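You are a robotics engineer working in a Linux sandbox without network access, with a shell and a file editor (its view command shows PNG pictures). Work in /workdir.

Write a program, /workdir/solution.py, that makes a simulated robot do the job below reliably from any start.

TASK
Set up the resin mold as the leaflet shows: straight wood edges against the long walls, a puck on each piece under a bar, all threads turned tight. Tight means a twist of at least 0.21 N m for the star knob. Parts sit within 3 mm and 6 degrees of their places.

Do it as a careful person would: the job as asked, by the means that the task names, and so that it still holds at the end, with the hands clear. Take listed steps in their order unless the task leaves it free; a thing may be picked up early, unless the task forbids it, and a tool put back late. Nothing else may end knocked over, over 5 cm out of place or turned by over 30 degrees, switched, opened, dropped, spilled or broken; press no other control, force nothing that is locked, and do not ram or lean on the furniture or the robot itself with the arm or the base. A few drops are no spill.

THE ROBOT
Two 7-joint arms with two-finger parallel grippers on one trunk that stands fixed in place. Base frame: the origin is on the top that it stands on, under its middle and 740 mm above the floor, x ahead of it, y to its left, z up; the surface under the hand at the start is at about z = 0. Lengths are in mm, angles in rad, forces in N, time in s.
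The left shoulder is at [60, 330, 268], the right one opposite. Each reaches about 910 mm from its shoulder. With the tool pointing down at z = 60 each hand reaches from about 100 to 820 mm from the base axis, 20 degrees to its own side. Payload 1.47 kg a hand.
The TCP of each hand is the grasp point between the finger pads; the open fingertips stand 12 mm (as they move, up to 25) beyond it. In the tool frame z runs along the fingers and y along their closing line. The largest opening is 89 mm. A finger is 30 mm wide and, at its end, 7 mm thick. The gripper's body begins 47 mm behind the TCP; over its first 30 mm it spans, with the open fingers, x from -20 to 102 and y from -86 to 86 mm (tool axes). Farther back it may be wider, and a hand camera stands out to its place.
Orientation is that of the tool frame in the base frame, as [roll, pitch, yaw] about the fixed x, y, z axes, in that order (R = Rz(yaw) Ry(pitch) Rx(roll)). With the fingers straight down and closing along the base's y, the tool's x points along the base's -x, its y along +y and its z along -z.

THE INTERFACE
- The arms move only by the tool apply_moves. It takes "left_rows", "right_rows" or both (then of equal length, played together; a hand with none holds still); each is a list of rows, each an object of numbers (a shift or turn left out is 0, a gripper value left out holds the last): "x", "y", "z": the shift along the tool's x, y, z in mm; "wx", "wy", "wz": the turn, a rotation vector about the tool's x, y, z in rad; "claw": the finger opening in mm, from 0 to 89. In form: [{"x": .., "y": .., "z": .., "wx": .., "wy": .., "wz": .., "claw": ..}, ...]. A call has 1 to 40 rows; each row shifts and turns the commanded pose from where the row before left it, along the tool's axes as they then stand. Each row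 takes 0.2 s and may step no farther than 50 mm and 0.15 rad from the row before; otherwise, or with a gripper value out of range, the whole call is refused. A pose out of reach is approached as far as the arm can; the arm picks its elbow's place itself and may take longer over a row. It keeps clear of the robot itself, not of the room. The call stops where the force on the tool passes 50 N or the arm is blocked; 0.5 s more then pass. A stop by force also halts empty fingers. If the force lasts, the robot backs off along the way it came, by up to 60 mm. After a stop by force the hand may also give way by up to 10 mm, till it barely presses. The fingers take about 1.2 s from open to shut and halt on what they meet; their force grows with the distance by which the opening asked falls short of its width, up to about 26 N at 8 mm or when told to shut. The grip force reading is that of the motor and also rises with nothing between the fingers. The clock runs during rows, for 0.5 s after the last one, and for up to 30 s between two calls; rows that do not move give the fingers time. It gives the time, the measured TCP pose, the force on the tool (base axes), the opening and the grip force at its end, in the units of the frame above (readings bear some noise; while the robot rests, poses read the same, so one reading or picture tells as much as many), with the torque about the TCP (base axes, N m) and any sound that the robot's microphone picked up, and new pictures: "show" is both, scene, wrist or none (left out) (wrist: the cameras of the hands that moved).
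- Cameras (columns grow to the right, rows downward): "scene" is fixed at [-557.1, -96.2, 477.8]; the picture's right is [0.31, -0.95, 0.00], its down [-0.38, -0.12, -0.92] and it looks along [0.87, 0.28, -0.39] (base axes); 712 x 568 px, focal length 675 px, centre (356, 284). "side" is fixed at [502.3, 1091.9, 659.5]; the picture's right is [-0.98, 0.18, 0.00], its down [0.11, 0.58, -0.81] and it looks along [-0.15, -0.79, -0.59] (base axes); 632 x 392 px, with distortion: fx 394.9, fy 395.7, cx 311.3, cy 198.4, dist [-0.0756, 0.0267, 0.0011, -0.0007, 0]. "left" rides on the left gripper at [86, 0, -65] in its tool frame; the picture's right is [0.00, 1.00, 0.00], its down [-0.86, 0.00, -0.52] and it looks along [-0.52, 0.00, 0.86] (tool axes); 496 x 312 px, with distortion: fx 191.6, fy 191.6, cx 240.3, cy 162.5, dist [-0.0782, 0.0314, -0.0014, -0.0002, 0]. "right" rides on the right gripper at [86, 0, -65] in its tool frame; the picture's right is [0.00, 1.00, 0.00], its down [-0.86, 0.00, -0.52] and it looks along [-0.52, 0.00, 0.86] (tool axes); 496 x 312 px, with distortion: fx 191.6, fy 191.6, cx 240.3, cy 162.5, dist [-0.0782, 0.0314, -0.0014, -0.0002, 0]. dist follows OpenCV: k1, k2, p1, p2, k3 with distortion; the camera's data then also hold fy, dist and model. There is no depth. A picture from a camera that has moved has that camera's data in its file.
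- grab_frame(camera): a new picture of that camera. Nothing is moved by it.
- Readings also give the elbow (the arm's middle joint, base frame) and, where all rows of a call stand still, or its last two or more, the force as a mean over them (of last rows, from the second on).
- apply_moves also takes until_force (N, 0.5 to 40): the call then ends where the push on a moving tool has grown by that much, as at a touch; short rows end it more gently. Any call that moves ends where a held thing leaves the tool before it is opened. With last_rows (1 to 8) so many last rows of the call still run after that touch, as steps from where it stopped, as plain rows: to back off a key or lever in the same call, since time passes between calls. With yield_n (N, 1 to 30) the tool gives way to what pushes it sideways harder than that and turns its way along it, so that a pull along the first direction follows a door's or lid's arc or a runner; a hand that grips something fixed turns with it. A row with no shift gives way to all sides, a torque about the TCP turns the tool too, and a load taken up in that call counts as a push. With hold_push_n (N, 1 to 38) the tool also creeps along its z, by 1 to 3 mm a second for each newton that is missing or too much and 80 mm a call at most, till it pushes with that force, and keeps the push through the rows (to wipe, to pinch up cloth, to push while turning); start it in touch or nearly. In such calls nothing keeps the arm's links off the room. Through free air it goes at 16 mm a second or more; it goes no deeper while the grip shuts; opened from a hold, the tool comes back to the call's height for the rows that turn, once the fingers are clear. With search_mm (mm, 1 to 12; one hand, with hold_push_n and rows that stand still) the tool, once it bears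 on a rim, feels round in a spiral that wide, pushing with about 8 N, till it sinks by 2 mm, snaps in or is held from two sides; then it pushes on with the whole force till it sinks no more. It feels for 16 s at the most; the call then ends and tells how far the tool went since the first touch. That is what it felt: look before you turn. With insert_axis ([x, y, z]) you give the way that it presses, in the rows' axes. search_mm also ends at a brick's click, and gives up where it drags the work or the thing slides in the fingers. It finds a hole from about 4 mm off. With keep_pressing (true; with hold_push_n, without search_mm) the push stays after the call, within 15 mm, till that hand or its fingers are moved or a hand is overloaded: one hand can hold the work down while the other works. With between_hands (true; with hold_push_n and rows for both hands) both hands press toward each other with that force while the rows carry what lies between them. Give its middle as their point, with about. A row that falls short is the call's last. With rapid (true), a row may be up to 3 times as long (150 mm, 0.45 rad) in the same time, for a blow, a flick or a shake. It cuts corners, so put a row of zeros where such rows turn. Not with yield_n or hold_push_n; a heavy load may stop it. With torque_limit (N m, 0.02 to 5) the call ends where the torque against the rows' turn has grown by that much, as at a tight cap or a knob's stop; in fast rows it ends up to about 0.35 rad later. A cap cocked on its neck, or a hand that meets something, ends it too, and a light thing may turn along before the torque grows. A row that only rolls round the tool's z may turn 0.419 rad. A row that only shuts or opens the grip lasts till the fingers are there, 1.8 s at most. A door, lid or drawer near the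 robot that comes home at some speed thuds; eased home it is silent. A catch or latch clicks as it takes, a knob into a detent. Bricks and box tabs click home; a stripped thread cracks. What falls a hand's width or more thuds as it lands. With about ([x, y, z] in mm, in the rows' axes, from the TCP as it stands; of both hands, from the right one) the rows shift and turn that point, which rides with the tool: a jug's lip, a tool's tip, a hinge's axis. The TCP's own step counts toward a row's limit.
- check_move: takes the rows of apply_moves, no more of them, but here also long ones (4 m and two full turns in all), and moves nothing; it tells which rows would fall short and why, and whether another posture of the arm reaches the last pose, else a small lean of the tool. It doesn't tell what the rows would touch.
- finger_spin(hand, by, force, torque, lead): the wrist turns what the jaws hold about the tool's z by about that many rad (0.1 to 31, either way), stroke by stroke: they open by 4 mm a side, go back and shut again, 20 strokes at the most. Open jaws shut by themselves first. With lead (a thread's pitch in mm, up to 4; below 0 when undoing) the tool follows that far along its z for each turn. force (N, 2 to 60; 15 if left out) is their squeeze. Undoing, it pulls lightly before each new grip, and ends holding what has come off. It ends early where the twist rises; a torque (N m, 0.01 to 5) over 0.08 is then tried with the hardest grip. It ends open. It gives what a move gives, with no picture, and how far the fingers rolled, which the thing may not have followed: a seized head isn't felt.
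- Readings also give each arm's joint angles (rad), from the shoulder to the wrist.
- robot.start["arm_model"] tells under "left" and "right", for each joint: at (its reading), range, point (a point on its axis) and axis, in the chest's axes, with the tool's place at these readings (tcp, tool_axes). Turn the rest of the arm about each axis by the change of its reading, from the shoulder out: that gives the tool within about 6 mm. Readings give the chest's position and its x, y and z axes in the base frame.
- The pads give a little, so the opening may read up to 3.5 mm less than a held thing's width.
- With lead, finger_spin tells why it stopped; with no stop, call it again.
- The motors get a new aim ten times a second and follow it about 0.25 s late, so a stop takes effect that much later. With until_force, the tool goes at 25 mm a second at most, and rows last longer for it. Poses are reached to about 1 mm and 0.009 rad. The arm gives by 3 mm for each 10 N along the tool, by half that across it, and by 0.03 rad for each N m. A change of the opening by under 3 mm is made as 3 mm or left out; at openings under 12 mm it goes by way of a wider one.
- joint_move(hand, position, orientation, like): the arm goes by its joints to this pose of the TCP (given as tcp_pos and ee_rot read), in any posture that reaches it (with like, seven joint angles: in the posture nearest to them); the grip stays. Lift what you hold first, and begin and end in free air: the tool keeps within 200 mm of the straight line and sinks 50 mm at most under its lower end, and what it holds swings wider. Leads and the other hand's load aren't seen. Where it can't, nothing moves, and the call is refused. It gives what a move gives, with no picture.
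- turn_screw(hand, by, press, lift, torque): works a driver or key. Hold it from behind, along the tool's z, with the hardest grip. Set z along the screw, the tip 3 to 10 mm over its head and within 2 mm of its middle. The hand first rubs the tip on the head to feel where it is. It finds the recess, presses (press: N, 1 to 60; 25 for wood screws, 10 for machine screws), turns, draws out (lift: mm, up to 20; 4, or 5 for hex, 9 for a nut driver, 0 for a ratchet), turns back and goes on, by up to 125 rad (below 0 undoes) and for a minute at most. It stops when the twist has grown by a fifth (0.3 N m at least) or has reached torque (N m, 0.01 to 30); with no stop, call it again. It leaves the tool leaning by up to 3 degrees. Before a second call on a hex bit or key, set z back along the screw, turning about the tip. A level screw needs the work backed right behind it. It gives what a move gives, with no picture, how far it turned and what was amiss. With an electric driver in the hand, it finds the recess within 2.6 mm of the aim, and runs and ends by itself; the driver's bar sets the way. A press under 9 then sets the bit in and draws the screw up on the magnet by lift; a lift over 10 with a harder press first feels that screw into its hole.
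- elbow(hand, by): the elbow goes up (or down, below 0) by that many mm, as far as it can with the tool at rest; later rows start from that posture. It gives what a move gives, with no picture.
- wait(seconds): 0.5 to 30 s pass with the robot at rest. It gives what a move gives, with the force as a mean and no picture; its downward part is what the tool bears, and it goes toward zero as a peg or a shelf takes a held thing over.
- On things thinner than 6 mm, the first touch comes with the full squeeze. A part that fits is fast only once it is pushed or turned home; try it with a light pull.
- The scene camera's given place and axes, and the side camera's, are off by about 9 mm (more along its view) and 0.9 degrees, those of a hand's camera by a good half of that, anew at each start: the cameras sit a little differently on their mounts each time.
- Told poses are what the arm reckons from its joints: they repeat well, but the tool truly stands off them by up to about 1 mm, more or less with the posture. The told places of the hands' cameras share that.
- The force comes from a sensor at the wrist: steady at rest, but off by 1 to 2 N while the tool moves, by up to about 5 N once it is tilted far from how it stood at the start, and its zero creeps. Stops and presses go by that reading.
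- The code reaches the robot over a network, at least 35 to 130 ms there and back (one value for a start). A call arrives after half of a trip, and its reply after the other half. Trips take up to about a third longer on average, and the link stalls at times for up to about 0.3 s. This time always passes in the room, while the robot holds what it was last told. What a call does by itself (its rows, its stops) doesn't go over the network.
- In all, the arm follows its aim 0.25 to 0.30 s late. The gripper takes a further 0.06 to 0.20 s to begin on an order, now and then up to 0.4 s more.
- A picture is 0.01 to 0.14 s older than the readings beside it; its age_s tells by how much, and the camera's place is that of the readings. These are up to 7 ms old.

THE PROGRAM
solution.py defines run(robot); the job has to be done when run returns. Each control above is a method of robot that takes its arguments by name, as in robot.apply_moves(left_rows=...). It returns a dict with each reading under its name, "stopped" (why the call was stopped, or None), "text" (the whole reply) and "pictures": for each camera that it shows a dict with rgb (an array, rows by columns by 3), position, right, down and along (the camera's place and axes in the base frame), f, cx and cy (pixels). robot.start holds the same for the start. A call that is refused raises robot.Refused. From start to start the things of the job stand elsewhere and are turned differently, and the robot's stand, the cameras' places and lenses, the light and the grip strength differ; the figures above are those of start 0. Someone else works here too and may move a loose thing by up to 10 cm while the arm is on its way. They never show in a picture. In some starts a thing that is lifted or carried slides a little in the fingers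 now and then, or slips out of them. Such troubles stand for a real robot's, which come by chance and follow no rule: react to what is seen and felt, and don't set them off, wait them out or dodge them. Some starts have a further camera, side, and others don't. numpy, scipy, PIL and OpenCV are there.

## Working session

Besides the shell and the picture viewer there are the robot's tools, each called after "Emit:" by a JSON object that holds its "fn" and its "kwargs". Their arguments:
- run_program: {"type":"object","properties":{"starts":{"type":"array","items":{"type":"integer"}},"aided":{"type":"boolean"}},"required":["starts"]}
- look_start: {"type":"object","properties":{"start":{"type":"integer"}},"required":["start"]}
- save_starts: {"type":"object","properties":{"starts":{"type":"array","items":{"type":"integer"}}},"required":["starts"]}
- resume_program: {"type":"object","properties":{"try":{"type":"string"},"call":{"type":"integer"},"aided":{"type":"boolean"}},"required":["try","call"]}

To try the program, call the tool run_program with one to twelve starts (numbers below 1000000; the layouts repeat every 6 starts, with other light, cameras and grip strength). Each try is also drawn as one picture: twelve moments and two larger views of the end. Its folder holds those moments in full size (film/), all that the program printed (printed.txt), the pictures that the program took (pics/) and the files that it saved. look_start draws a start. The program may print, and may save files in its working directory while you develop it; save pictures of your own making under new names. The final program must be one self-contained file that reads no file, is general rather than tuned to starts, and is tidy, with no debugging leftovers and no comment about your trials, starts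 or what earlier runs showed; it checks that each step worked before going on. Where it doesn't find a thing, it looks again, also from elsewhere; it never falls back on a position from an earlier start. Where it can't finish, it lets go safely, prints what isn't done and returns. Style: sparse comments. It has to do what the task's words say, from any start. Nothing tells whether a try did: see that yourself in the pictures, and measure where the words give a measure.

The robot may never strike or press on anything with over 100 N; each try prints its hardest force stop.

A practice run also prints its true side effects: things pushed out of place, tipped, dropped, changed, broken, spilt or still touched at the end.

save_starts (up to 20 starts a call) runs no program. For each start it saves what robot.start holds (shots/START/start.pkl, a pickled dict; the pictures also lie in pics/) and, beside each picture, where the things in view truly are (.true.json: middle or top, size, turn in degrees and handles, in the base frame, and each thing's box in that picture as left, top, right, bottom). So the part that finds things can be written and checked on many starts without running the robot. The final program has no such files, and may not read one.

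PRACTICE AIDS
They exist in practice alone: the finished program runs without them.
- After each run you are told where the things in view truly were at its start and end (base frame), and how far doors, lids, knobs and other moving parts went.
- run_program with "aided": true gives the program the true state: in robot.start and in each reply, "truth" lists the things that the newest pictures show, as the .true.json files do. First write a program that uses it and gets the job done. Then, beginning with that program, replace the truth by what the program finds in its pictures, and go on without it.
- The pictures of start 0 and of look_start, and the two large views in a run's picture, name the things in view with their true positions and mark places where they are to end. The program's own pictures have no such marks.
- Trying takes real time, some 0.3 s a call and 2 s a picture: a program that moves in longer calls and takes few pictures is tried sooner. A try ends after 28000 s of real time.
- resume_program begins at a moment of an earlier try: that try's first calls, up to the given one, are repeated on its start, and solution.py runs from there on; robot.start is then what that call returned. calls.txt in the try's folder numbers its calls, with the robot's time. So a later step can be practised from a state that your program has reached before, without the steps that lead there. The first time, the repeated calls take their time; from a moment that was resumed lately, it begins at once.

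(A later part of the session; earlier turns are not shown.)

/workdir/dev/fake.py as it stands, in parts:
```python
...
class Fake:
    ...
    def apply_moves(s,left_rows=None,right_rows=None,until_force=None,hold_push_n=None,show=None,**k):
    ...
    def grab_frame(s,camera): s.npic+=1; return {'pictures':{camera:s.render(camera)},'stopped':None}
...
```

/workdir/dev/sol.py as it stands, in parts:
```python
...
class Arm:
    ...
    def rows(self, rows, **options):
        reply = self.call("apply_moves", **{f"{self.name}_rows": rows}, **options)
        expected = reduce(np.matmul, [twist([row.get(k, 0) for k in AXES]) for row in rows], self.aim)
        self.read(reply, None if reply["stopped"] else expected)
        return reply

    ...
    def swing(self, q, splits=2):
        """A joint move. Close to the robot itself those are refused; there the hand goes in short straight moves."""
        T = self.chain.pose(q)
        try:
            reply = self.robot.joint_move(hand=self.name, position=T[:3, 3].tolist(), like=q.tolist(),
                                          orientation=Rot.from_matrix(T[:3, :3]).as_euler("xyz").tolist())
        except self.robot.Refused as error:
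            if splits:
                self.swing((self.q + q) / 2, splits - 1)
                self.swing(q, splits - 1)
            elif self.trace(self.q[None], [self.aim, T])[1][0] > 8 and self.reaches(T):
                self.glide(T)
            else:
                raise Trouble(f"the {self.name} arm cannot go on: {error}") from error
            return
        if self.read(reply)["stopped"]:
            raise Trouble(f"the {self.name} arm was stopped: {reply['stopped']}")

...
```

```bash
cd /workdir && awk '$1>=178 && $1<=310' runs/040_start94/trace.txt | cut -c1-250 | sed -e 's/real=[0-9.]* //; s/F=\[[^]]*\] T=\[[^]]*\] //; s/apply_moves/am/; s/joint_move/jm/' | cut -c1-210 | head -140
```

```text
178 t=419.3 am right {'right_rows': 1, 'show': 'wrist'} p=[292.2, 182.7, 134.8] w=67.7 g=0.0 q=[1.09, 0.4, 0.07, 1.79, -0.04, 0.95, 0.37]
179 t=423.1 jm right {} p=[124.0, 55.1, 149.8] w=67.7 g=0.0 q=[1.07, 0.25, 0.56, 2.01, -0.41, 1.46, 1.08] like=[1.06, 0.26, 0.57, 2.0, -0.41, 1.47, 1.08]
180 t=424.9 jm right {} p=[151.8, 72.8, 135.8] w=67.7 g=0.1 q=[0.49, 0.83, 1.37, 1.92, -0.98, 1.84, 1.47] like=[0.48, 0.9, 1.42, 1.91, -1.02, 1.89, 1.5]
181 t=426.3 jm right {} p=[11.7, 105.1, 139.7] w=67.7 g=0.1 q=[0.31, 1.29, 1.78, 2.18, -1.22, 1.58, 1.77] like=[0.33, 1.38, 1.81, 2.18, -1.28, 1.65, 1.8]
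182 t=427.9 am right {'right_rows': 2} p=[11.8, 104.9, 139.2] w=88.9 g=0.1 q=[0.3, 1.29, 1.78, 2.19, -1.23, 1.58, 1.77]
183 t=428.8 am right {'right_rows': 1, 'show': 'wrist'} p=[11.8, 104.9, 139.2] w=88.9 g=0.0 q=[0.3, 1.29, 1.78, 2.19, -1.23, 1.58, 1.77]
184 t=430.4 am right {'right_rows': 2} p=[11.8, 104.9, 139.2] w=52.9 g=0.0 q=[0.3, 1.29, 1.78, 2.19, -1.23, 1.58, 1.77]
185 t=430.4 check_move right {'right_rows': 6} real=0.2
186 t=432.0 am right {'right_rows': 4} p=[9.4, 105.3, 71.6] w=52.9 g=0.1 q=[0.32, 1.35, 1.62, 2.24, -1.37, 1.48, 1.81]
187 t=432.8 am right {'right_rows': 1, 'show': 'wrist'} p=[9.4, 105.2, 71.6] w=52.9 g=0.1 q=[0.32, 1.35, 1.62, 2.24, -1.37, 1.48, 1.81]
188 t=435.5 am right {'right_rows': 10, 'until_force': 6} p=[12.1, 106.4, 35.2] w=52.9 g=0.0 q=[0.33, 1.38, 1.54, 2.24, -1.45, 1.43, 1.81]
189 t=437.2 am right {'right_rows': 2} p=[12.2, 106.5, 35.3] w=41.0 g=27.9 q=[0.33, 1.38, 1.54, 2.24, -1.44, 1.43, 1.81]
190 t=439.0 am right {'right_rows': 6} p=[12.4, 106.4, 140.8] w=41.0 g=28.0 q=[0.31, 1.29, 1.78, 2.18, -1.23, 1.58, 1.78]
191 REFUSED jm {'hand': 'right', 'position': [143.63602040598414, 89.3377195101052, 136.46933942909894], 'like': [0.5095150448644623, 0.7988296253992677, 1.3022284771831807, 1.8302112551556244, -0.8425578714298
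192 t=441.0 jm right {} p=[76.4, 94.0, 109.9] w=41.0 g=28.7 q=[0.41, 0.97, 1.5, 2.02, -0.98, 1.6, 1.4] like=[0.41, 1.05, 1.54, 2.01, -1.03, 1.66, 1.43]
193 REFUSED jm {'hand': 'right', 'position': [143.63602040598414, 89.3377195101052, 136.46933942909894], 'like': [0.5095150448644623, 0.7988296253992677, 1.3022284771831807, 1.8302112551556244, -0.8425578714298
194 t=442.1 jm right {} p=[111.5, 91.6, 117.7] w=41.0 g=27.9 q=[0.46, 0.89, 1.4, 1.92, -0.92, 1.68, 1.25] like=[0.46, 0.88, 1.4, 1.92, -0.91, 1.67, 1.24]
195 REFUSED jm {'hand': 'right', 'position': [143.63602040598414, 89.3377195101052, 136.46933942909894], 'like': [0.5095150448644623, 0.7988296253992677, 1.3022284771831807, 1.8302112551556244, -0.8425578714298
196 t=442.1 check_move right {'right_rows': 2} TEXT right hand would fall short: row 2 (row 2: the arm would meet the other arm; short by 9.0 mm and 0.035 rad; no clear posture reaches the last pose from here; 
197 t=443.4 am right {'right_rows': 2} p=[111.3, 91.6, 126.4] w=41.0 g=27.8 q=[0.45, 0.87, 1.42, 1.92, -0.9, 1.69, 1.24]
198 t=444.7 jm right {} p=[39.3, 90.4, 176.0] w=41.0 g=28.1 q=[0.36, 1.03, 1.71, 1.98, -0.89, 1.69, 1.46] like=[0.38, 1.11, 1.74, 1.97, -0.95, 1.75, 1.5]
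199 t=445.9 jm right {} p=[12.0, 104.6, 139.6] w=41.0 g=27.8 q=[0.3, 1.29, 1.78, 2.19, -1.23, 1.58, 1.78] like=[0.33, 1.38, 1.81, 2.18, -1.28, 1.65, 1.8]
200 t=446.7 am right {'right_rows': 1, 'show': 'wrist'} p=[12.0, 104.5, 139.5] w=41.0 g=28.1 q=[0.3, 1.29, 1.78, 2.19, -1.23, 1.58, 1.78]
201 t=446.7 check_move right {'right_rows': 6} real=0.2
202 t=451.1 am right {'right_rows': 18, 'until_force': 6} p=[11.9, 107.4, 51.2] w=41.0 g=27.7 q=[0.32, 1.37, 1.57, 2.24, -1.41, 1.45, 1.8]
203 t=454.8 am right {'right_rows': 16, 'until_force': 5} p=[12.0, 107.4, 35.4] w=41.0 g=27.7 q=[0.33, 1.37, 1.53, 2.24, -1.44, 1.42, 1.81] STOP stopped in row 16 (right hand): the force on th
204 t=456.3 am right {'right_rows': 2} p=[12.0, 107.4, 35.3] w=52.6 g=0.1 q=[0.33, 1.37, 1.53, 2.24, -1.44, 1.42, 1.81]
205 t=458.1 am right {'right_rows': 6} p=[12.3, 107.6, 140.2] w=52.6 g=0.1 q=[0.31, 1.28, 1.77, 2.18, -1.22, 1.57, 1.77]
206 t=459.0 am right {'right_rows': 1, 'show': 'wrist'} p=[12.3, 107.8, 140.0] w=52.6 g=0.0 q=[0.31, 1.28, 1.77, 2.18, -1.22, 1.57, 1.77]
207 t=460.2 am right {'right_rows': 2} p=[12.2, 107.8, 140.0] w=57.2 g=0.0 q=[0.31, 1.28, 1.77, 2.18, -1.22, 1.57, 1.77]
208 t=461.9 am right {'right_rows': 2} p=[12.3, 107.8, 139.9] w=88.9 g=0.1 q=[0.31, 1.28, 1.77, 2.18, -1.22, 1.57, 1.77]
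209 t=463.9 jm right {} p=[77.7, 117.7, 166.9] w=88.9 g=0.0 q=[0.54, 0.59, 1.37, 1.94, -0.81, 1.52, 1.16] like=[0.52, 0.65, 1.41, 1.94, -0.86, 1.56, 1.19]
210 t=465.9 jm right {} p=[346.3, 183.2, 241.0] w=88.9 g=0.1 q=[0.76, 0.14, 0.38, 2.0, -0.55, 0.66, 0.98] like=[0.78, 0.14, 0.36, 1.99, -0.55, 0.67, 0.98]
211 t=466.7 am right {'right_rows': 1, 'show': 'wrist'} p=[346.4, 183.3, 241.1] w=88.9 g=0.0 q=[0.76, 0.14, 0.38, 2.0, -0.55, 0.66, 0.98]
212 t=469.9 jm right {} p=[232.4, 154.1, 144.2] w=88.9 g=0.0 q=[0.36, 0.36, 0.91, 2.0, -0.27, 0.91, -0.45] like=[0.35, 0.36, 0.92, 2.0, -0.28, 0.92, -0.44]
213 t=472.0 jm right {} p=[44.1, 108.6, 191.5] w=88.9 g=0.1 q=[-0.12, 0.59, 1.64, 2.21, -0.1, 0.99, -1.54] like=[-0.12, 0.57, 1.64, 2.21, -0.08, 0.99, -1.56]
214 t=472.8 am right {'right_rows': 1, 'show': 'wrist'} p=[44.1, 108.6, 191.2] w=88.9 g=0.1 q=[-0.12, 0.59, 1.64, 2.21, -0.1, 0.99, -1.54]
215 t=474.9 jm right {} p=[183.7, 40.7, 201.5] w=88.9 g=0.0 q=[0.02, -0.1, 1.25, 2.13, 0.01, 1.3, -1.58] like=[0.07, -0.09, 1.2, 2.12, -0.01, 1.3, -1.57]
216 t=477.1 jm right {} p=[271.3, -240.7, 324.7] w=88.9 g=0.0 q=[0.41, -0.87, -0.01, 2.45, -0.01, 1.56, -1.49] like=[0.4, -0.87, 0.0, 2.45, 0.0, 1.56, -1.5]
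217 t=479.9 jm left {} p=[284.3, 578.3, 225.2] w=17.3 g=0.0 q=[-0.99, -0.34, 0.04, 2.37, 0.2, 1.26, -0.67] like=[-1.01, -0.33, 0.05, 2.37, 0.2, 1.27, -0.67]
218 t=482.2 jm left {} p=[370.7, 197.5, 172.0] w=17.3 g=0.0 q=[0.2, -0.29, 0.04, 2.5, 0.33, 1.07, -1.09] like=[0.2, -0.29, 0.03, 2.5, 0.33, 1.07, -1.09]
219 t=484.5 jm left {} p=[55.3, -77.7, 142.9] w=17.3 g=0.1 q=[1.33, -0.16, 0.08, 2.55, 0.77, 0.72, -1.8] like=[1.36, -0.16, 0.05, 2.55, 0.77, 0.72, -1.8]
220 t=485.3 am left {'left_rows': 1, 'show': 'wrist'} p=[55.4, -77.7, 142.9] w=17.3 g=0.1 q=[1.32, -0.16, 0.08, 2.55, 0.77, 0.72, -1.8]
221 t=489.6 jm left {} p=[92.1, -92.9, 130.3] w=17.3 g=0.0 q=[1.16, 0.02, 0.23, 2.32, 0.32, 0.87, 1.17] like=[1.3, 0.02, 0.09, 2.32, 0.32, 0.87, 1.17]
222 t=490.5 am left {'left_rows': 1, 'show': 'wrist'} p=[92.2, -92.8, 130.2] w=17.3 g=0.1 q=[1.16, 0.02, 0.23, 2.32, 0.32, 0.87, 1.17]
223 t=492.7 jm left {} p=[84.1, 5.3, 179.2] w=17.3 g=0.2 q=[1.23, -0.61, 0.19, 2.78, 0.38, 0.8, 2.2] like=[1.27, -0.6, 0.14, 2.78, 0.34, 0.79, 2.23]
224 t=493.5 am left {'left_rows': 1, 'show': 'wrist'} p=[84.1, 5.0, 179.3] w=17.3 g=0.1 q=[1.23, -0.61, 0.19, 2.77, 0.38, 0.8, 2.2]
225 t=498.6 jm left {} p=[361.8, 262.8, 283.2] w=17.3 g=0.1 q=[-0.02, -0.59, 0.08, 2.42, 0.23, 1.33, 1.85] like=[-0.0, -0.59, 0.07, 2.42, 0.23, 1.33, 1.86]
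226 t=501.1 jm left {} p=[271.2, 570.2, 325.1] w=17.3 g=0.1 q=[-0.84, -0.55, -0.0, 2.27, -0.0, 1.42, 1.5] like=[-0.85, -0.54, 0.0, 2.26, 0.0, 1.42, 1.5]
227 REFUSED jm {'hand': 'right', 'position': [186.32462976957038, 5.674654858354245, 345.90705254329407], 'like': [0.2363444481490793, 0.13559922184585796, 1.463873465956083, 1.8020121901197124, -0.661148645117
228 t=503.4 jm right {} p=[264.3, -136.7, 325.6] w=88.9 g=0.0 q=[0.34, -0.36, 0.72, 2.13, -0.34, 1.8, -0.68] like=[0.33, -0.37, 0.73, 2.13, -0.33, 1.8, -0.69]
229 REFUSED jm {'hand': 'right', 'position': [186.32462976957038, 5.674654858354245, 345.90705254329407], 'like': [0.2363444481490793, 0.13559922184585796, 1.463873465956083, 1.8020121901197124, -0.661148645117
230 t=504.8 jm right {} p=[233.0, -60.0, 325.1] w=88.9 g=0.1 q=[0.36, -0.1, 1.03, 1.96, -0.51, 1.93, -0.27] like=[0.29, -0.11, 1.09, 1.97, -0.5, 1.92, -0.28]
231 REFUSED jm {'hand': 'right', 'position': [186.32462976957038, 5.674654858354245, 345.90705254329407], 'like': [0.2363444481490793, 0.13559922184585796, 1.463873465956083, 1.8020121901197124, -0.661148645117
232 t=504.8 check_move right {'right_rows': 5} TEXT right hand would fall short: row 5 (row 5: the arm would meet the other arm; short by 9.0 mm and 0.035 rad; no clear posture reaches the last pose from here; 
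233 t=506.1 am right {'right_rows': 2} p=[233.3, -60.4, 325.2] w=88.9 g=0.1 q=[0.36, -0.1, 1.03, 1.96, -0.51, 1.93, -0.27]
234 t=507.1 am right {'right_rows': 2} p=[233.3, -60.4, 325.2] w=88.9 g=0.1 q=[0.36, -0.1, 1.03, 1.96, -0.51, 1.93, -0.27]
235 t=509.8 jm right {} p=[371.7, 170.6, 241.0] w=88.9 g=0.1 q=[0.79, 0.14, 0.15, 1.99, 0.45, 0.65, -0.94] like=[0.78, 0.14, 0.17, 1.99, 0.44, 0.65, -0.93]
236 t=510.6 am right {'right_rows': 1, 'show': 'wrist'} p=[371.5, 170.6, 241.1] w=88.9 g=0.0 q=[0.79, 0.14, 0.15, 1.99, 0.45, 0.65, -0.94]
237 t=513.5 jm right {} p=[260.1, -75.7, 191.3] w=88.9 g=0.1 q=[0.64, -0.3, -0.03, 2.48, 0.47, 1.22, -2.22] like=[0.65, -0.3, -0.04, 2.48, 0.47, 1.22, -2.23]
238 t=514.3 am right {'right_rows': 1, 'show': 'wrist'} p=[260.3, -75.3, 191.4] w=88.9 g=0.1 q=[0.64, -0.3, -0.03, 2.48, 0.47, 1.23, -2.22]
239 t=530.8 jm right {} p=[314.6, -136.7, 325.5] w=88.9 g=0.1 q=[0.65, -0.55, 0.0, 2.26, 0.0, 1.42, -1.5] like=[0.65, -0.54, 0.0, 2.26, 0.0, 1.42, -1.5]
240 t=546.0 am right {'right_rows': 2} p=[314.8, -136.7, 325.1] w=88.9 g=0.1 q=[0.65, -0.54, 0.0, 2.26, 0.0, 1.42, -1.5]
241 t=547.0 am right {'right_rows': 2} p=[314.8, -136.7, 325.1] w=88.9 g=0.1 q=[0.65, -0.54, 0.0, 2.26, 0.0, 1.42, -1.5]
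242 t=549.2 jm right {} p=[368.3, 168.4, 241.8] w=88.9 g=0.1 q=[0.76, 0.13, 0.19, 2.0, 0.44, 0.65, -0.92] like=[0.79, 0.13, 0.17, 2.0, 0.45, 0.65, -0.93]
243 t=550.0 am right {'right_rows': 1, 'show': 'wrist'} p=[368.2, 168.2, 241.3] w=88.9 g=0.1 q=[0.76, 0.13, 0.19, 2.0, 0.44, 0.65, -0.92]
244 t=555.0 jm right {} p=[298.3, -108.5, 191.6] w=88.9 g=0.0 q=[0.87, -0.27, 0.16, 2.45, -0.41, 1.24, 2.25] like=[0.95, -0.27, 0.09, 2.45, -0.43, 1.25, 2.28]
245 t=555.9 am right {'right_rows': 1, 'show': 'wrist'} p=[298.4, -108.5, 191.5] w=88.9 g=0.0 q=[0.87, -0.27, 0.16, 2.45, -0.41, 1.24, 2.25]
246 t=560.3 jm right {} p=[149.0, 22.6, 136.7] w=88.9 g=0.0 q=[0.59, 0.52, 1.19, 2.1, -0.83, 1.71, 1.94] like=[0.55, 0.57, 1.25, 2.09, -0.86, 1.75, 1.96]
247 t=561.7 jm right {} p=[44.9, 81.0, 147.9] w=88.9 g=0.1 q=[0.5, 1.01, 1.62, 1.98, -0.99, 1.8, 1.8] like=[0.51, 1.1, 1.66, 1.97, -1.05, 1.87, 1.84]
248 t=563.1 jm right {} p=[7.1, 106.4, 139.8] w=88.9 g=0.1 q=[0.36, 1.45, 1.84, 2.17, -1.32, 1.72, 1.83] like=[0.39, 1.54, 1.88, 2.17, -1.37, 1.81, 1.84]
249 t=563.9 am right {'right_rows': 1, 'show': 'wrist'} p=[7.2, 106.1, 139.5] w=88.9 g=0.1 q=[0.36, 1.45, 1.84, 2.17, -1.32, 1.72, 1.83]
250 t=565.6 am right {'right_rows': 2} p=[7.2, 106.1, 139.4] w=52.9 g=0.1 q=[0.36, 1.45, 1.84, 2.17, -1.32, 1.72, 1.83]
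251 t=565.6 check_move right {'right_rows': 6} real=0.1
252 t=567.1 am right {'right_rows': 4} p=[8.0, 106.3, 71.1] w=52.9 g=0.1 q=[0.34, 1.51, 1.68, 2.23, -1.46, 1.63, 1.84]
253 t=568.0 am right {'right_rows': 1, 'show': 'wrist'} p=[8.0, 106.2, 71.1] w=52.9 g=0.1 q=[0.34, 1.51, 1.68, 2.23, -1.46, 1.62, 1.84]
254 t=570.8 am right {'right_rows': 11, 'until_force': 6} p=[9.0, 105.3, 35.2] w=52.9 g=0.0 q=[0.33, 1.55, 1.6, 2.24, -1.53, 1.58, 1.83]
255 t=572.5 am right {'right_rows': 2} p=[9.0, 105.4, 35.2] w=41.0 g=28.1 q=[0.33, 1.55, 1.6, 2.24, -1.53, 1.58, 1.83]
256 t=574.3 am right {'right_rows': 6} p=[8.7, 104.8, 139.9] w=41.0 g=27.6 q=[0.35, 1.45, 1.84, 2.18, -1.32, 1.72, 1.82]
257 REFUSED jm {'hand': 'right', 'position': [57.544526463271396, 91.11123858189225, 242.77703751240912], 'like': [0.2816306871369022, 0.9546515177161137, 1.7878223508118982, 1.8597480628155247, -0.735823382290
258 t=576.9 jm right {} p=[45.7, 96.9, 181.2] w=41.0 g=27.8 q=[0.29, 1.11, 1.78, 2.03, -0.97, 1.66, 1.69] like=[0.32, 1.2, 1.81, 2.02, -1.03, 1.74, 1.73]
259 REFUSED jm {'hand': 'right', 'position': [57.544526463271396, 91.11123858189225, 242.77703751240912], 'like': [0.2816306871369022, 0.9546515177161137, 1.7878223508118982, 1.8597480628155247, -0.735823382290
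260 REFUSED jm {'hand': 'right', 'position': [54.15936804943259, 94.32058738396545, 210.17829543071093], 'like': [0.2863153435684511, 1.034825758858057, 1.7839111754059491, 1.9458740314077625, -0.85391169114507
261 t=576.9 check_move right {'right_rows': 2} TEXT right hand would fall short: row 2 (row 2: the arm would meet the other arm; short by 15.0 mm and 0.035 rad; no clear posture reaches the last pose from here;
262 t=578.4 jm right {} p=[7.2, 106.7, 139.5] w=41.0 g=27.6 q=[0.36, 1.45, 1.84, 2.17, -1.32, 1.72, 1.83] like=[0.39, 1.54, 1.88, 2.17, -1.37, 1.81, 1.84]
263 t=579.3 am right {'right_rows': 1, 'show': 'wrist'} p=[7.4, 106.5, 139.4] w=41.0 g=27.6 q=[0.36, 1.45, 1.84, 2.17, -1.32, 1.72, 1.83]
264 t=579.3 check_move right {'right_rows': 6} real=0.2
265 t=583.6 am right {'right_rows': 18, 'until_force': 6} p=[8.5, 105.2, 51.7] w=41.0 g=27.8 q=[0.33, 1.54, 1.64, 2.24, -1.5, 1.6, 1.83]
266 t=587.6 am right {'right_rows': 17, 'until_force': 5} p=[8.1, 105.4, 35.2] w=41.0 g=28.1 q=[0.33, 1.54, 1.6, 2.24, -1.53, 1.57, 1.83] STOP stopped in row 16 (right hand): the force on th
267 t=589.0 am right {'right_rows': 2} p=[8.1, 105.4, 35.1] w=52.6 g=0.0 q=[0.33, 1.54, 1.6, 2.24, -1.53, 1.57, 1.83]
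268 t=590.9 am right {'right_rows': 6} p=[8.0, 104.7, 140.1] w=52.6 g=0.1 q=[0.35, 1.44, 1.83, 2.18, -1.31, 1.71, 1.82]
269 t=591.7 am right {'right_rows': 1, 'show': 'wrist'} p=[8.2, 104.9, 139.6] w=52.6 g=0.0 q=[0.35, 1.44, 1.83, 2.18, -1.31, 1.7, 1.82]
270 t=593.0 am right {'right_rows': 2} p=[8.2, 104.8, 139.6] w=57.2 g=0.3 q=[0.35, 1.44, 1.83, 2.18, -1.31, 1.7, 1.82]
271 t=594.6 am right {'right_rows': 2} p=[8.3, 104.9, 139.5] w=88.9 g=0.3 q=[0.35, 1.44, 1.83, 2.18, -1.31, 1.7, 1.82]
272 REFUSED jm {'hand': 'right', 'position': [56.74671245851829, 106.37771024021465, 140.88810758028256], 'like': [0.44137390317607, 1.0893665739978062, 1.6274293056863245, 1.9494344924696425, -1.03429848926458
273 t=597.2 jm right {} p=[31.7, 103.1, 132.0] w=88.9 g=0.1 q=[0.4, 1.29, 1.74, 2.06, -1.19, 1.74, 1.75] like=[0.4, 1.26, 1.73, 2.06, -1.17, 1.72, 1.74]
274 REFUSED jm {'hand': 'right', 'position': [56.74671245851829, 106.37771024021465, 140.88810758028256], 'like': [0.44137390317607, 1.0893665739978062, 1.6274293056863245, 1.9494344924696425, -1.03429848926458
275 t=598.2 jm right {} p=[44.8, 103.9, 134.2] w=88.9 g=0.2 q=[0.42, 1.17, 1.68, 2.0, -1.1, 1.72, 1.7] like=[0.42, 1.19, 1.68, 2.01, -1.11, 1.74, 1.71]
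276 REFUSED jm {'hand': 'right', 'position': [56.74671245851829, 106.37771024021465, 140.88810758028256], 'like': [0.44137390317607, 1.0893665739978062, 1.6274293056863245, 1.9494344924696425, -1.03429848926458
277 t=598.2 check_move right {'right_rows': 1} TEXT right hand would fall short: row 1 (row 1: the arm would meet the other arm; short by 12.0 mm and 0.052 rad; no clear posture reaches the last pose from here;
278 t=599.5 am right {'right_rows': 2} p=[44.7, 103.8, 134.2] w=88.9 g=0.3 q=[0.42, 1.17, 1.68, 2.0, -1.1, 1.73, 1.7]
279 t=600.5 am right {'right_rows': 2} p=[44.7, 103.8, 134.3] w=88.9 g=0.1 q=[0.42, 1.17, 1.68, 2.0, -1.1, 1.73, 1.7]
280 REFUSED jm {'hand': 'right', 'position': [86.29347533801194, 57.61854372532849, 114.39878263324928], 'like': [0.624711694346453, 0.7391654209792622, 1.2627849710326955, 1.9619243229418428, -0.80107642138882
281 REFUSED jm {'hand': 'right', 'position': [58.98097589070365, 75.7535478176529, 111.5308491750049], 'like': [0.5228558471732265, 0.9560827104896311, 1.4693924855163476, 1.9829621614709214, -0.949538210694412
282 REFUSED jm {'hand': 'right', 'position': [49.19087735925108, 88.68470002682501, 119.80883293178795], 'like': [0.4719279235866133, 1.0645413552448155, 1.5726962427581737, 1.9934810807354606, -1.0237691053472
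283 t=600.5 check_move right {'right_rows': 2} real=0.2
284 t=604.5 am right {'right_rows': 2} p=[49.5, 88.3, 120.4] w=88.9 g=0.1 q=[0.47, 0.91, 1.5, 2.01, -0.92, 1.6, 1.53]
285 REFUSED jm {'hand': 'right', 'position': [58.98097589070365, 75.7535478176529, 111.5308491750049], 'like': [0.5228558471732265, 0.9560827104896311, 1.4693924855163476, 1.9829621614709214, -0.949538210694412
286 t=604.5 check_move right {'right_rows': 2} real=0.1
287 t=606.2 am right {'right_rows': 2} p=[58.9, 75.1, 112.1] w=88.9 g=0.1 q=[0.58, 0.68, 1.29, 2.02, -0.76, 1.51, 1.35]
288 REFUSED jm {'hand': 'right', 'position': [86.29347533801194, 57.61854372532849, 114.39878263324928], 'like': [0.624711694346453, 0.7391654209792622, 1.2627849710326955, 1.9619243229418428, -0.80107642138882
289 REFUSED jm {'hand': 'right', 'position': [72.85924425926405, 66.09405649381233, 112.68513925189882], 'like': [0.6038558471732265, 0.7070827104896311, 1.2753924855163477, 1.9899621614709213, -0.7790382106944
290 t=606.2 check_move right {'right_rows': 1} real=0.1
291 t=608.3 am right {'right_rows': 1} p=[72.8, 65.5, 112.9] w=88.9 g=0.0 q=[1.34, 0.29, 0.37, 2.04, -0.36, 1.34, 0.98]
292 REFUSED jm {'hand': 'right', 'position': [86.29347533801194, 57.61854372532849, 114.39878263324928], 'like': [0.624711694346453, 0.7391654209792622, 1.2627849710326955, 1.9619243229418428, -0.80107642138882
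293 t=609.4 am right {'right_rows': 2} p=[72.8, 65.6, 112.7] w=88.9 g=0.1 q=[1.34, 0.29, 0.37, 2.04, -0.36, 1.34, 0.99]
294 t=610.5 am right {'right_rows': 2} p=[72.8, 65.6, 112.7] w=88.9 g=0.0 q=[1.34, 0.29, 0.37, 2.04, -0.36, 1.34, 0.99]
295 REFUSED jm {'hand': 'right', 'position': [86.43598622412512, 72.46662783027884, 162.63441784260692], 'like': [1.3587555875543007, 0.16319390013485421, 0.31100948053022703, 2.035085048018294, -0.313780472386
296 REFUSED jm {'hand': 'right', 'position': [79.79550578786598, 69.82913043446084, 137.67267019189367], 'like': [1.3493777937771503, 0.22709695006742708, 0.3425047402651135, 2.0370425240091468, -0.338390236193
297 REFUSED jm {'hand': 'right', 'position': [76.17213999499671, 67.9671474485971, 125.30644219936474], 'like': [1.344688896888575, 0.25904847503371353, 0.35825237013255673, 2.0380212620045732, -0.3506951180966
298 t=612.9 am right {'right_rows': 2} p=[72.8, 65.6, 112.7] w=88.9 g=0.0 q=[1.34, 0.29, 0.37, 2.04, -0.36, 1.34, 0.99]
299 t=614.0 am right {'right_rows': 2} p=[72.8, 65.6, 112.7] w=88.9 g=0.1 q=[1.34, 0.29, 0.37, 2.04, -0.36, 1.34, 0.99]
300 t=616.6 jm right {} p=[109.3, 44.8, 186.3] w=88.9 g=0.0 q=[1.24, 0.04, 0.37, 2.11, -0.27, 1.39, 0.63] like=[1.35, 0.04, 0.25, 2.1, -0.27, 1.39, 0.63]
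301 t=619.9 jm right {} p=[383.3, 172.4, 241.1] w=88.9 g=0.0 q=[1.37, 0.36, -0.62, 1.69, 0.78, 1.14, -1.64] like=[1.42, 0.38, -0.69, 1.69, 0.81, 1.16, -1.65]
302 t=620.8 am right {'right_rows': 1, 'show': 'wrist'} p=[382.8, 172.4, 241.0] w=88.9 g=0.1 q=[1.37, 0.36, -0.62, 1.69, 0.77, 1.14, -1.64]
303 t=623.0 jm right {} p=[103.9, 65.8, 191.2] w=88.9 g=0.0 q=[1.28, -0.07, -0.07, 2.26, 0.5, 1.19, -2.18] like=[1.15, -0.07, 0.06, 2.26, 0.51, 1.19, -2.18]
304 t=623.9 am right {'right_rows': 1, 'show': 'wrist'} p=[104.4, 66.1, 191.3] w=88.9 g=0.1 q=[1.28, -0.07, -0.07, 2.26, 0.5, 1.19, -2.18]
305 t=628.0 jm right {} p=[271.8, -241.0, 324.9] w=88.9 g=0.0 q=[0.42, -0.87, -0.01, 2.45, -0.01, 1.56, -1.49] like=[0.4, -0.87, 0.0, 2.45, 0.0, 1.56, -1.5]
306 t=631.7 jm left {} p=[305.7, 190.8, 270.6] w=17.3 g=0.2 q=[0.52, -0.67, 0.07, 2.5, -0.07, 1.33, 1.95] like=[0.52, -0.67, 0.07, 2.5, -0.07, 1.33, 1.95]
307 t=634.0 jm left {} p=[36.5, 116.3, 261.4] w=17.3 g=0.1 q=[1.76, -0.9, 0.12, 2.64, -0.13, 1.47, 2.23] like=[1.84, -0.89, 0.06, 2.64, -0.18, 1.48, 2.29]
308 t=635.2 jm left {} p=[14.3, 113.7, 142.9] w=17.3 g=0.0 q=[1.74, -0.6, 0.16, 2.8, -0.05, 1.16, 2.62] like=[1.81, -0.6, 0.09, 2.8, -0.09, 1.16, 2.66]
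309 t=637.3 am left {'left_rows': 2} p=[14.2, 113.8, 142.9] w=88.9 g=0.1 q=[1.74, -0.6, 0.16, 2.8, -0.04, 1.16, 2.62]
310 t=638.1 am left {'left_rows': 1, 'show': 'wrist'} p=[14.2, 113.8, 142.9] w=88.9 g=0.1 q=[1.74, -0.6, 0.16, 2.8, -0.04, 1.16, 2.62]
```

```bash
cd /workdir && awk 'NR>=249 && NR<=330 {printf "%s:%s(%.1f) ", $1, substr($4,1,1), $2-p} {p=$2}' runs/037_start104/calls.txt; echo; cat src/m2_kin.py src/m4_world.py
```

```text
249:a(0.9) 250:j(5.3) 251:j(4.3) 252:a(1.5) 253:a(0.8) 254:a(1.7) 255:c(0.1) 256:a(1.5) 257:a(0.8) 258:a(2.5) 259:a(1.4) 260:a(1.9) 261:j(2.3) 262:j(1.9) 263:a(0.8) 264:c(0.2) 265:a(4.5) 266:a(3.0) 267:a(1.3) 268:a(1.5) 269:a(2.1) 270:a(0.9) 271:j(3.7) 272:j(2.5) 273:a(1.7) 274:a(0.9) 275:a(1.7) 276:c(0.1) 277:a(1.4) 278:a(0.9) 279:a(2.5) 280:a(1.6) 281:a(1.9) 282:j(3.6) 283:a(0.9) 284:c(0.2) 285:a(3.3) 286:a(0.9) 287:a(2.1) 288:a(5.0) 289:a(1.3) 290:a(1.8) 291:a(0.9) 292:j(1.2) 293:a(1.8) 294:a(0.9) 295:a(1.1) 296:a(3.4) 297:a(1.5) 298:a(5.8) 299:a(1.3) 300:a(2.0) 301:a(0.9) 302:j(1.1) 303:a(1.5) 304:a(0.9) 305:a(1.1) 306:a(3.4) 307:a(0.9) 308:a(5.8) 309:a(1.3) 310:a(1.8) 311:a(0.9) 312:j(4.0) 313:a(1.5) 314:a(0.8) 315:a(1.9) 316:c(0.1) 317:a(1.5) 318:a(0.8) 319:a(2.7) 320:a(1.6) 321:a(1.9) 322:j(2.1) 323:j(1.9) 324:a(1.7) 325:c(0.2) 326:a(3.3) 327:a(0.8) 328:a(2.0) 329:a(3.5) 330:a(1.6) 


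# ---------------------------------------------------------------- the robot's shape

UPPER = np.array([52.5, 0, 293.0])
FORE = np.array([-77.5, 0, 342.5])
HAND = np.array([-76.0, 0, 246.8])
FLIP = np.diag([-1.0, -1.0, 1.0])
DOWN = np.diag([1.0, -1.0, -1.0])
CAMERA = frame(ry(-0.543) @ rz(np.pi / 2), (85.7, 0, -65.2))
OPEN = 89.0

# Capsules of the left arm: link, both ends, radius.
LINKS = [
    (0, (0, 0, -110), (0, 20, 0), 46), (1, (0, -72, 0), (0, -72, 95), 46), (1, (0, -36, 105), (0, 0, 115), 46),
    (1, (0, 0, 150), (0, 0, 220), 45), (2, (-30, -8, -40), (0, -20, 0), 45), (3, (0, 55, 0), (-77.5, 35, 70), 44),
    (3, (-77.5, 0, 100), (-77.5, 0, 170), 42), (4, (0, 20, -140), (0, 40, -110), 36),
    (4, (0, 40, -75), (0, 40, 0), 35), (5, (0, -25, 0), (-76, 0, 0), 43), (5, (-76, 0, 35), (-76, 0, 100), 41)]


def reach_of_tips(opening):
    return np.sqrt(54.7 ** 2 - (opening / 2 - 9.5) ** 2) - 30


def hand_balls(opening):
    """The gripper as balls (x, y, z, radius) in the tool frame."""
    tip, y = reach_of_tips(opening), opening / 2
    side = [(x, y + 3.5, tip - z, 3.5) for x in np.linspace(-12, 12, 5) for z in (3, 9, 16, 24, 33, 42)]
    side += [(x, y + r, tip - z, r) for x in (-3, 3) for z, r in ((17, 6), (24, 6), (32, 6), (43, 7.5), (58, 13))]
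    side += [(x, 37 + 0.81 * y, tip - z, 12) for x in (-6, 6) for z in (68, 80)]
    side += [(0, 45, -88, 18), (0, 24, -68, 24), (0, 16, -100, 33), (0, 12, -130, 35)]
    side += [(-46, 9, z, 17) for z in (-91, -109)]
    middle = [(0, 0, -68, 24), (91, 0, -81, 25), (60, 0, -105, 10)]
    return np.vstack([side, np.array(side) * [1, -1, 1, 1], middle])


class Chain:
    def __init__(self, start, hand):
        model = start["arm_model"][hand]
        self.shoulder = np.add(model["point"][0], start["chest position"])
        self.range = np.array(model["range"])
        up = np.sign(model["axis"][0][2])
        self.sign = np.array([up, 1, up, 1, up, 1, up])
        balls = [(link, p * [1, -up, 1], r) for link, a, b, r in LINKS
                 for p in np.linspace(a, b, 2 + int(norm(np.subtract(a, b)) / 45))]
        self.link, self.centre, self.radius = map(np.array, zip(*balls))

    def frames(self, q):
        q = np.asarray(q) * self.sign
        R, axes = np.eye(3), []
        for j in range(7):
            R = R @ (ry if j % 2 else rz)(q[..., j])
            axes.append(R)
        elbow = self.shoulder + axes[2] @ UPPER
        wrist = elbow + axes[3] @ FORE
        return axes, elbow, wrist, wrist + axes[5] @ HAND, R @ FLIP

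    def pose(self, q):
        p, R = self.frames(q)[3:]
        return frame(R, p)

    def balls(self, Q, hand):
        """Centres and radii of the balls of the arm and of the given hand, for many postures."""
        axes, elbow, wrist, p, R = self.frames(Q)
        origins = [0 * elbow + self.shoulder, elbow, wrist]
        parts = [origins[k // 2][:, None] + self.centre[self.link == k] @ axes[k].swapaxes(1, 2) for k in range(6)]
        parts.append(p[:, None] + hand[:, :3] @ R.swapaxes(1, 2))
        return np.concatenate(parts, 1), np.r_[self.radius, hand[:, 3]]

    def postures(self, T, count=120):
        """The postures that reach a tool pose, sampled over the last joint."""
        q7 = np.linspace(-2.85, 2.85, count)
        R6 = T[:3, :3] @ FLIP @ rz(-q7)
        reach = T[:3, 3] - R6 @ HAND - self.shoulder
        l1, l2 = norm(UPPER), norm(FORE)
        bend = (norm(reach) ** 2 - l1 ** 2 - l2 ** 2) / (2 * l1 * l2)
        keep = abs(bend) < 0.985
        q7, R6, u = q7[keep], R6[keep], unit(reach[keep])
        q4 = np.arccos(bend[keep]) + np.arctan2(UPPER[0], UPPER[2]) - np.arctan2(FORE[0], FORE[2])
        w = unit(UPPER + ry(q4) @ FORE)
        fore = ry(q4)[..., 2]
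        along = (fore * w).sum(-1)
        across = fore - along[:, None] * w
        lean = (R6[..., 1] * u).sum(-1)
        e1 = R6[..., 1] - lean[:, None] * u
        cos = -along * lean / np.maximum(norm(across) * norm(e1), 1e-9)
        e1, across = unit(e1), unit(across)
        found = []
        for side in (1, -1):
            n = cos[:, None] * e1 + side * np.sqrt(np.clip(1 - cos ** 2, 0, 1))[:, None] * np.cross(u, e1)
            R3 = np.stack([u, n, np.cross(u, n)], -1) @ np.stack([w, across, np.cross(w, across)], -2)
            M = (R3 @ ry(q4)).swapaxes(1, 2) @ R6
            q5, q6 = np.arctan2(-M[:, 0, 1], M[:, 1, 1]), np.arctan2(-M[:, 2, 0], M[:, 2, 2])
            for s in (1, -1):
                q1 = np.arctan2(s * R3[:, 1, 2], s * R3[:, 0, 2])
                q2 = s * np.arccos(np.clip(R3[:, 2, 2], -1, 1))
                q3 = np.arctan2(s * R3[:, 2, 1], -s * R3[:, 2, 0])
                found.append((np.stack([q1, q2, q3, q4, q5, q6, q7], -1) * self.sign)[abs(cos) <= 1])
        Q = np.concatenate(found)
        return Q[(self.slack(Q) > 0.2) & (abs(Q[:, 2]) < 1.9) & (abs(Q[:, 4]) < 1.9)]

    def folded(self, radius, z):
        """The plain posture with the tool straight down, so far ahead of the shoulder and so high."""
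        wrist = np.array([radius + HAND[0], z + HAND[2] - self.shoulder[2]])
        l1, l2 = norm(UPPER), norm(FORE)
        bend = np.arccos((wrist @ wrist - l1 ** 2 - l2 ** 2) / (2 * l1 * l2))
        q2 = np.arctan2(*wrist) - np.arctan2(l2 * np.sin(bend), l1 + l2 * np.cos(bend)) - np.arctan2(*UPPER[::2])
        q4 = bend + np.arctan2(*UPPER[::2]) - np.arctan2(*FORE[::2])
        return np.array([0, q2, 0, q4, 0, np.pi - q2 - q4, 0])

    def slack(self, q):
        return np.minimum(q - self.range[:, 0], self.range[:, 1] - q).min(-1)

    def jacobian(self, q):
        axes, elbow, wrist, p, R = self.frames(q)
        pivots = [self.shoulder] * 3 + [elbow, wrist, wrist, p]
        columns = []
        for j in range(7):
            axis = axes[j][..., 1 if j % 2 else 2] * self.sign[j]
            columns.append(np.concatenate([np.cross(axis, p - pivots[j]) / 300, axis], -1))
        return np.stack(columns, -1), p, R

    def follow(self, q, T):
        """The posture that a short straight move to T leads to."""
        for _ in range(3):
            J, p, R = self.jacobian(q)
            turn = Rot.from_matrix(T[:3, :3] @ R.swapaxes(-1, -2)).as_rotvec()
            error = np.concatenate([(T[:3, 3] - p) / 300, turn], -1)
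            Jt = J.swapaxes(-1, -2)
            q = q + (Jt @ np.linalg.solve(J @ Jt + 1e-4 * np.eye(6), error[..., None]))[..., 0]
        return q


# ---------------------------------------------------------------- obstacles

class Part:
    def __init__(self, kind, pose, sure=True):
        self.kind, self.pose, self.sure = kind, pose, sure
        self.slot = None  # its place on the mold, once it was let go there
        self.done = False
        self.misfits = 0
        self.pushed = []  # where it lay at each push, and which way that went


def headroom(P, room):
    """Distance to the room's wall and the shelf on it, for points that far from the wall."""
    return np.minimum(room, 0.86 * (570 + 0.6 * room - P[..., 2]))


class World:
    """What is known to be in the way. Until the leaflet is found, only the air over seen table is free."""
    LOW, HIGH, CELL = np.array([-500.0, -1100.0, 0.0]), np.array([1200.0, 1100.0, 330.0]), 10.0

    def __init__(self, shoulders):
        self.shoulders = shoulders
        self.parts, self.fixtures = [], []
        self.base = self.leaflet = self.wall = self.clutter = None
        self.cells = grid(self.LOW[:2], self.HIGH[:2], self.CELL)
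        self.bare = np.zeros(self.cells.shape[:2], bool)
        self.inset = np.zeros(self.cells.shape[:2])

    def map_table(self, views):
        """Marks where the table was seen bare, and how far each cell lies inside its outline."""
        self.bare = np.any([v.shows("green", v.project(lifted(self.cells, 0))) for v in views], 0)
        wide = ndimage.binary_opening(self.bare, np.ones((4, 4)))
        labels = ndimage.label(ndimage.binary_dilation(wide, iterations=3))[0]
        sizes = np.bincount(labels.ravel())
        seen = wide & (sizes[labels] > 0.2 * sizes[1:].max(initial=1))
        feet = [s[:2] + circle(64) for s in self.shoulders]
        if self.leaflet is None:
            feet += [view.tool[:2, 3] + circle(130) for view in views[:2]]
        hull = cv2.convexHull(np.float32(np.vstack([self.cells[seen], *feet])))[:, 0]
        sides = np.roll(hull, -1, 0) - hull
        normals = unit(sides)[:, ::-1] * [1, -1]
        self.inset = ((hull * normals).sum(1) - self.cells @ normals.T).min(-1)
        if self.leaflet is not None:
            back = normals[np.argmax(norm(sides) * (normals @ self.leaflet[:2, 1] > 0.85))]
            self.wall = np.r_[back, (hull @ back).max()]

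    def map_clutter(self, views):
        """Whatever stands on the table unexplained is an obstacle as high as it hides the table."""
        ground = lifted(self.cells, 1)
        known = np.min([self.stand_distance(ground), self.leaflet_distance(ground) - 8, self.kit_distance(ground)], 0)
        i, j = np.nonzero(~self.bare & (self.inset > 0) & (known > 14))
        heights = np.arange(0, self.HIGH[2], self.CELL)
        P = np.stack([lifted(self.cells[i, j], z + 5) for z in heights], 1)
        # Nothing tall can stand where the shoulders swing.
        tallest = np.min([1.6 * norm(P[..., :2] - s[:2]) for s in self.shoulders], 0).clip(max=260)
        hidden = ~np.any([v.shows("green", v.project(P)) for v in views], 0) & (heights < tallest)
        filled = np.zeros(self.bare.shape + heights.shape, bool)
        filled[i, j] = np.cumprod(hidden, 1)
        self.clutter = ndimage.distance_transform_edt(~filled, self.CELL) - 9

    def thin_clutter(self, views, kind, T):
        """Forgets low clutter where the table shows after all, or where a part now lies."""
        filled, ground = self.clutter < -8, lifted(self.cells, 5)
        free = np.any([v.shows("green", v.project(ground)) for v in views], 0)
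        free |= kind.distance(apply(inv(T), ground)) < 14
        filled[free & ~filled[..., 4]] = False
        self.clutter = ndimage.distance_transform_edt(~filled, self.CELL) - 9

    def map_fixtures(self):
        """Lists the points on each thing that is no part of the kit."""
        P = grid(self.LOW, self.HIGH, self.CELL)
        filled = np.min([self.stand_distance(P), self.leaflet_distance(P), self.clutter + 6], 0) < 5
        labels, count = ndimage.label(filled)
        labels[ndimage.binary_erosion(filled)] = 0
        self.fixtures = [("solid", P[labels == i + 1]) for i in range(count)]

    def lookouts(self, spot):
        """Places all over the table within reach, the nearest to the spot first."""
        cells = self.cells[::12, ::12][self.inset[::12, ::12] > 40]
        cells = cells[np.min([norm(cells - s[:2]) for s in self.shoulders], 0) < 850]
        return sorted(cells, key=lambda c: norm(c - spot))

    def move_base(self, pose):
        for part in self.parts:
            if part.slot is not None:
                part.pose = pose @ twist(between(self.base, part.pose))
        self.base = pose

    def stand_distance(self, P):
        d = [post_distance(P, -5, 0, 18, 1000), post_distance(P, 0, 0, 47, 105),
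             box_distance(P - [-20, 0, 78], (92, 29), 29)]
        for x, y, _ in self.shoulders:
            d += [post_distance(P, x, y, 47, 200), post_distance(P, x, y, 64, 12),
                  box_distance(P - [x - 60, y, 0], (40, 28), 60)]
        return np.min(d, 0)

    def body_distance(self, P):
        """Distance to the zones about the stand that the robot keeps its hands out of."""
        d = [post_distance(P, -5, 0, 19, 1000), post_distance(P, 0, 0, 56, 65)]
        for x, y, _ in self.shoulders:
            d += [post_distance(P, x, y, 66, 330), post_distance(P, x + 19, y, 0, 85) - 66]
        return np.min(d, 0)

    def leaflet_distance(self, P):
        P = apply(inv(self.leaflet), P)
        face = P[..., 2] * np.cos(1.08) - P[..., 1] * np.sin(1.08)
        return np.maximum(box_distance(P - [0, 130, 0], (216, 132), 275), face - 3) - P[..., 2].clip(0, 150) / 15

    def kit_distance(self, P, skip=()):
        local = apply(inv(self.base), P)
        return np.min([BASE.distance(local), post_distance(abs(local), *STUDS[-1], 3, STUD_TOP)]
                      + [p.kind.distance(apply(inv(p.pose), P)) for p in self.parts if p not in skip], 0)

    def tallest(self):
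        return max([STUD_TOP + 6] + [p.kind.span(p.pose)[1] for p in self.parts if p.slot is None])

    def taken(self, P):
        near = np.min([self.stand_distance(P), self.leaflet_distance(P), self.kit_distance(P)], 0)
        return (near < 1.5) | (self.lookup(self.inset, P, 0) <= 0)

    def ballots(self, views, part, spot):
        known = [(p.kind.colour, apply(p.pose, p.kind.skin)) for p in (Part(BASE, self.base), *self.parts)
                 if p.sure and p is not part]
        table = lifted(self.cells[self.inset > 0], 0)
        return [ballot(view, part.kind.colour, table, known + self.fixtures, spot) for view in views]

    def clearance(self, part, T):
        return self.distance(apply(T, part.kind.skin), (part,)).min()

    def traces(self, ballots, spot):
        """Free places about a spot that have the votes of the ballots, the lowest first."""
        cells = grid(spot - 200, spot + 200, 7).reshape(-1, 2)
        P = np.concatenate([lifted(cells, z) for z in (6, 16, 30, 46, 62, 72)])
        votes = np.array([sample(votes, view.project(P)) for view, votes, _ in ballots])
        P = P[(votes.sum(0) @ (1, -3, -0.7) > 0.5) & (self.lookup(self.inset, P, 0) > 0)]
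        doubtful = [p for p in self.parts if not p.sure]
        return P[np.min([self.stand_distance(P), self.leaflet_distance(P), self.kit_distance(P, doubtful)], 0) > 0]

    def lookup(self, field, P, outside):
        index = ((P - self.LOW) / self.CELL).reshape(-1, 3).T[:field.ndim]
        return ndimage.map_coordinates(field, index, order=1, cval=outside).reshape(P.shape[:-1])

    def distance(self, P, skip=()):
        """Distance of points to all that stands on or behind the table."""
        # No arm is to reach round the back of the mast.
        stand = np.minimum(self.stand_distance(P), beyond(P[..., 0] + 5, abs(P[..., 1]) - 18, 150 - P[..., 2]))
        if self.clutter is None:
            own = np.max([190 - norm(P[..., :2] - s[:2]) for s in self.shoulders], 0)
            air = np.minimum(P[..., 2] - 280, headroom(P, self.lookup(self.inset, P, 0)))
            return np.minimum(stand, np.maximum(air, 2 * own))
        d = np.min([stand, headroom(P, self.wall[2] - P[..., :2] @ self.wall[:2]),
                    self.leaflet_distance(P), self.lookup(self.clutter, P, 999)], 0)
        low = P[..., 2] < self.tallest() + 95
        d[low] = np.minimum(d[low], self.kit_distance(P[low], skip))
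        return d
```

```bash
cd /workdir && cat > solution.py <<'E'
def run(robot):
    pass
E
```

```text
(no output)
```

Emit:
{"fn": "resume_program", "kwargs": {"try": "037_start104", "call": 291}}

```text
start 104: the program ran to its end; ended at 598 s after 0 calls; force stops 0; side effects: none; picture: runs/041_start104/film.png
truly, at the start (base frame, mm): mold base middle [371.0, 217.0, 40.0], turned -137.0 degrees; long wall middle [525.0, 508.0, 20.0], turned -150.0 degrees; long wall middle [598.0, 484.0, 20.0], turned -134.0 degrees; cross wall middle [554.0, 381.0, 20.0], turned -46.0 degrees; cross wall middle [629.0, 331.0, 20.0], turned -54.0 degrees; cross wall middle [706.0, 505.0, 20.0], turned -49.0 degrees; walnut piece middle [137.0, 189.0, 12.0], turned -133.0 degrees; red puck middle [297.0, -109.0, 8.0], turned -169.0 degrees; walnut piece middle [33.0, 186.0, 12.0], turned -120.0 degrees; red puck middle [106.0, -127.0, 8.0], turned -166.0 degrees; maple piece middle [187.0, 61.0, 12.0], turned -134.0 degrees; red puck middle [272.0, -153.0, 8.0], turned -133.0 degrees; maple piece middle [83.0, -69.0, 12.0], turned -132.0 degrees; red puck middle [189.0, -144.0, 8.0], turned -160.0 degrees; clamp bar middle [247.0, -8.0, 5.0], turned -47.0 degrees; clamp bar middle [273.0, -42.0, 5.0], turned -45.0 degrees
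truly, at the end (base frame, mm): mold base middle [371.0, 217.0, 40.0], turned -137.0 degrees; long wall middle [324.0, 267.0, 35.0], turned -137.0 degrees; long wall middle [417.0, 167.0, 35.0], turned 43.0 degrees; cross wall middle [453.0, 293.0, 35.0], turned 43.0 degrees; cross wall middle [370.0, 217.0, 35.0], turned 43.0 degrees; cross wall middle [288.0, 140.0, 35.0], turned -137.0 degrees; walnut piece middle [305.0, 204.0, 27.0], turned -138.0 degrees; red puck middle [297.0, -109.0, 8.0], turned -169.0 degrees; walnut piece middle [386.0, 281.0, 27.0], turned -137.0 degrees; red puck middle [106.0, -127.0, 8.0], turned -166.0 degrees; maple piece middle [436.0, 227.0, 27.0], turned 43.0 degrees; red puck middle [272.0, -153.0, 8.0], turned -133.0 degrees; maple piece middle [341.0, 164.0, 27.0], turned 43.0 degrees; red puck middle [189.0, -144.0, 8.0], turned -160.0 degrees; clamp bar middle [247.0, -8.0, 5.0], turned -47.0 degrees; clamp bar middle [273.0, -42.0, 5.0], turned -45.0 degrees
```

```bash
cd /workdir && cat > solution.py <<'E'
import numpy as np
def run(robot):
    def show(tag,r=None):
        if r: print(tag,'w',r['left_gripper_width'],'F',r['left_wrist_force'],'T',r['left_torque'],'p',r['left_tcp_pos'])
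        g=robot.grab_frame(camera='left')
        T=g['truth']; T=T['things'] if isinstance(T,dict) else T
        print('   ',*[f"{t['name'][:4]} {t['centre']} {t['yaw']} {t['tilt']};" for t in T if t['name'] in('mold base','walnut piece','long wall') and abs(t['centre'][0]-370)<100])
    show('start',robot.start)
    show('shut',robot.apply_moves(left_rows=[{'claw':0.0},{}]))
    show('open',robot.apply_moves(left_rows=[{'claw':67.0},{}]))
    show('up',robot.apply_moves(left_rows=[{'z':-5.0}]*2+[{'z':-20.0}]*4))
E
```

```text
(no output)
```

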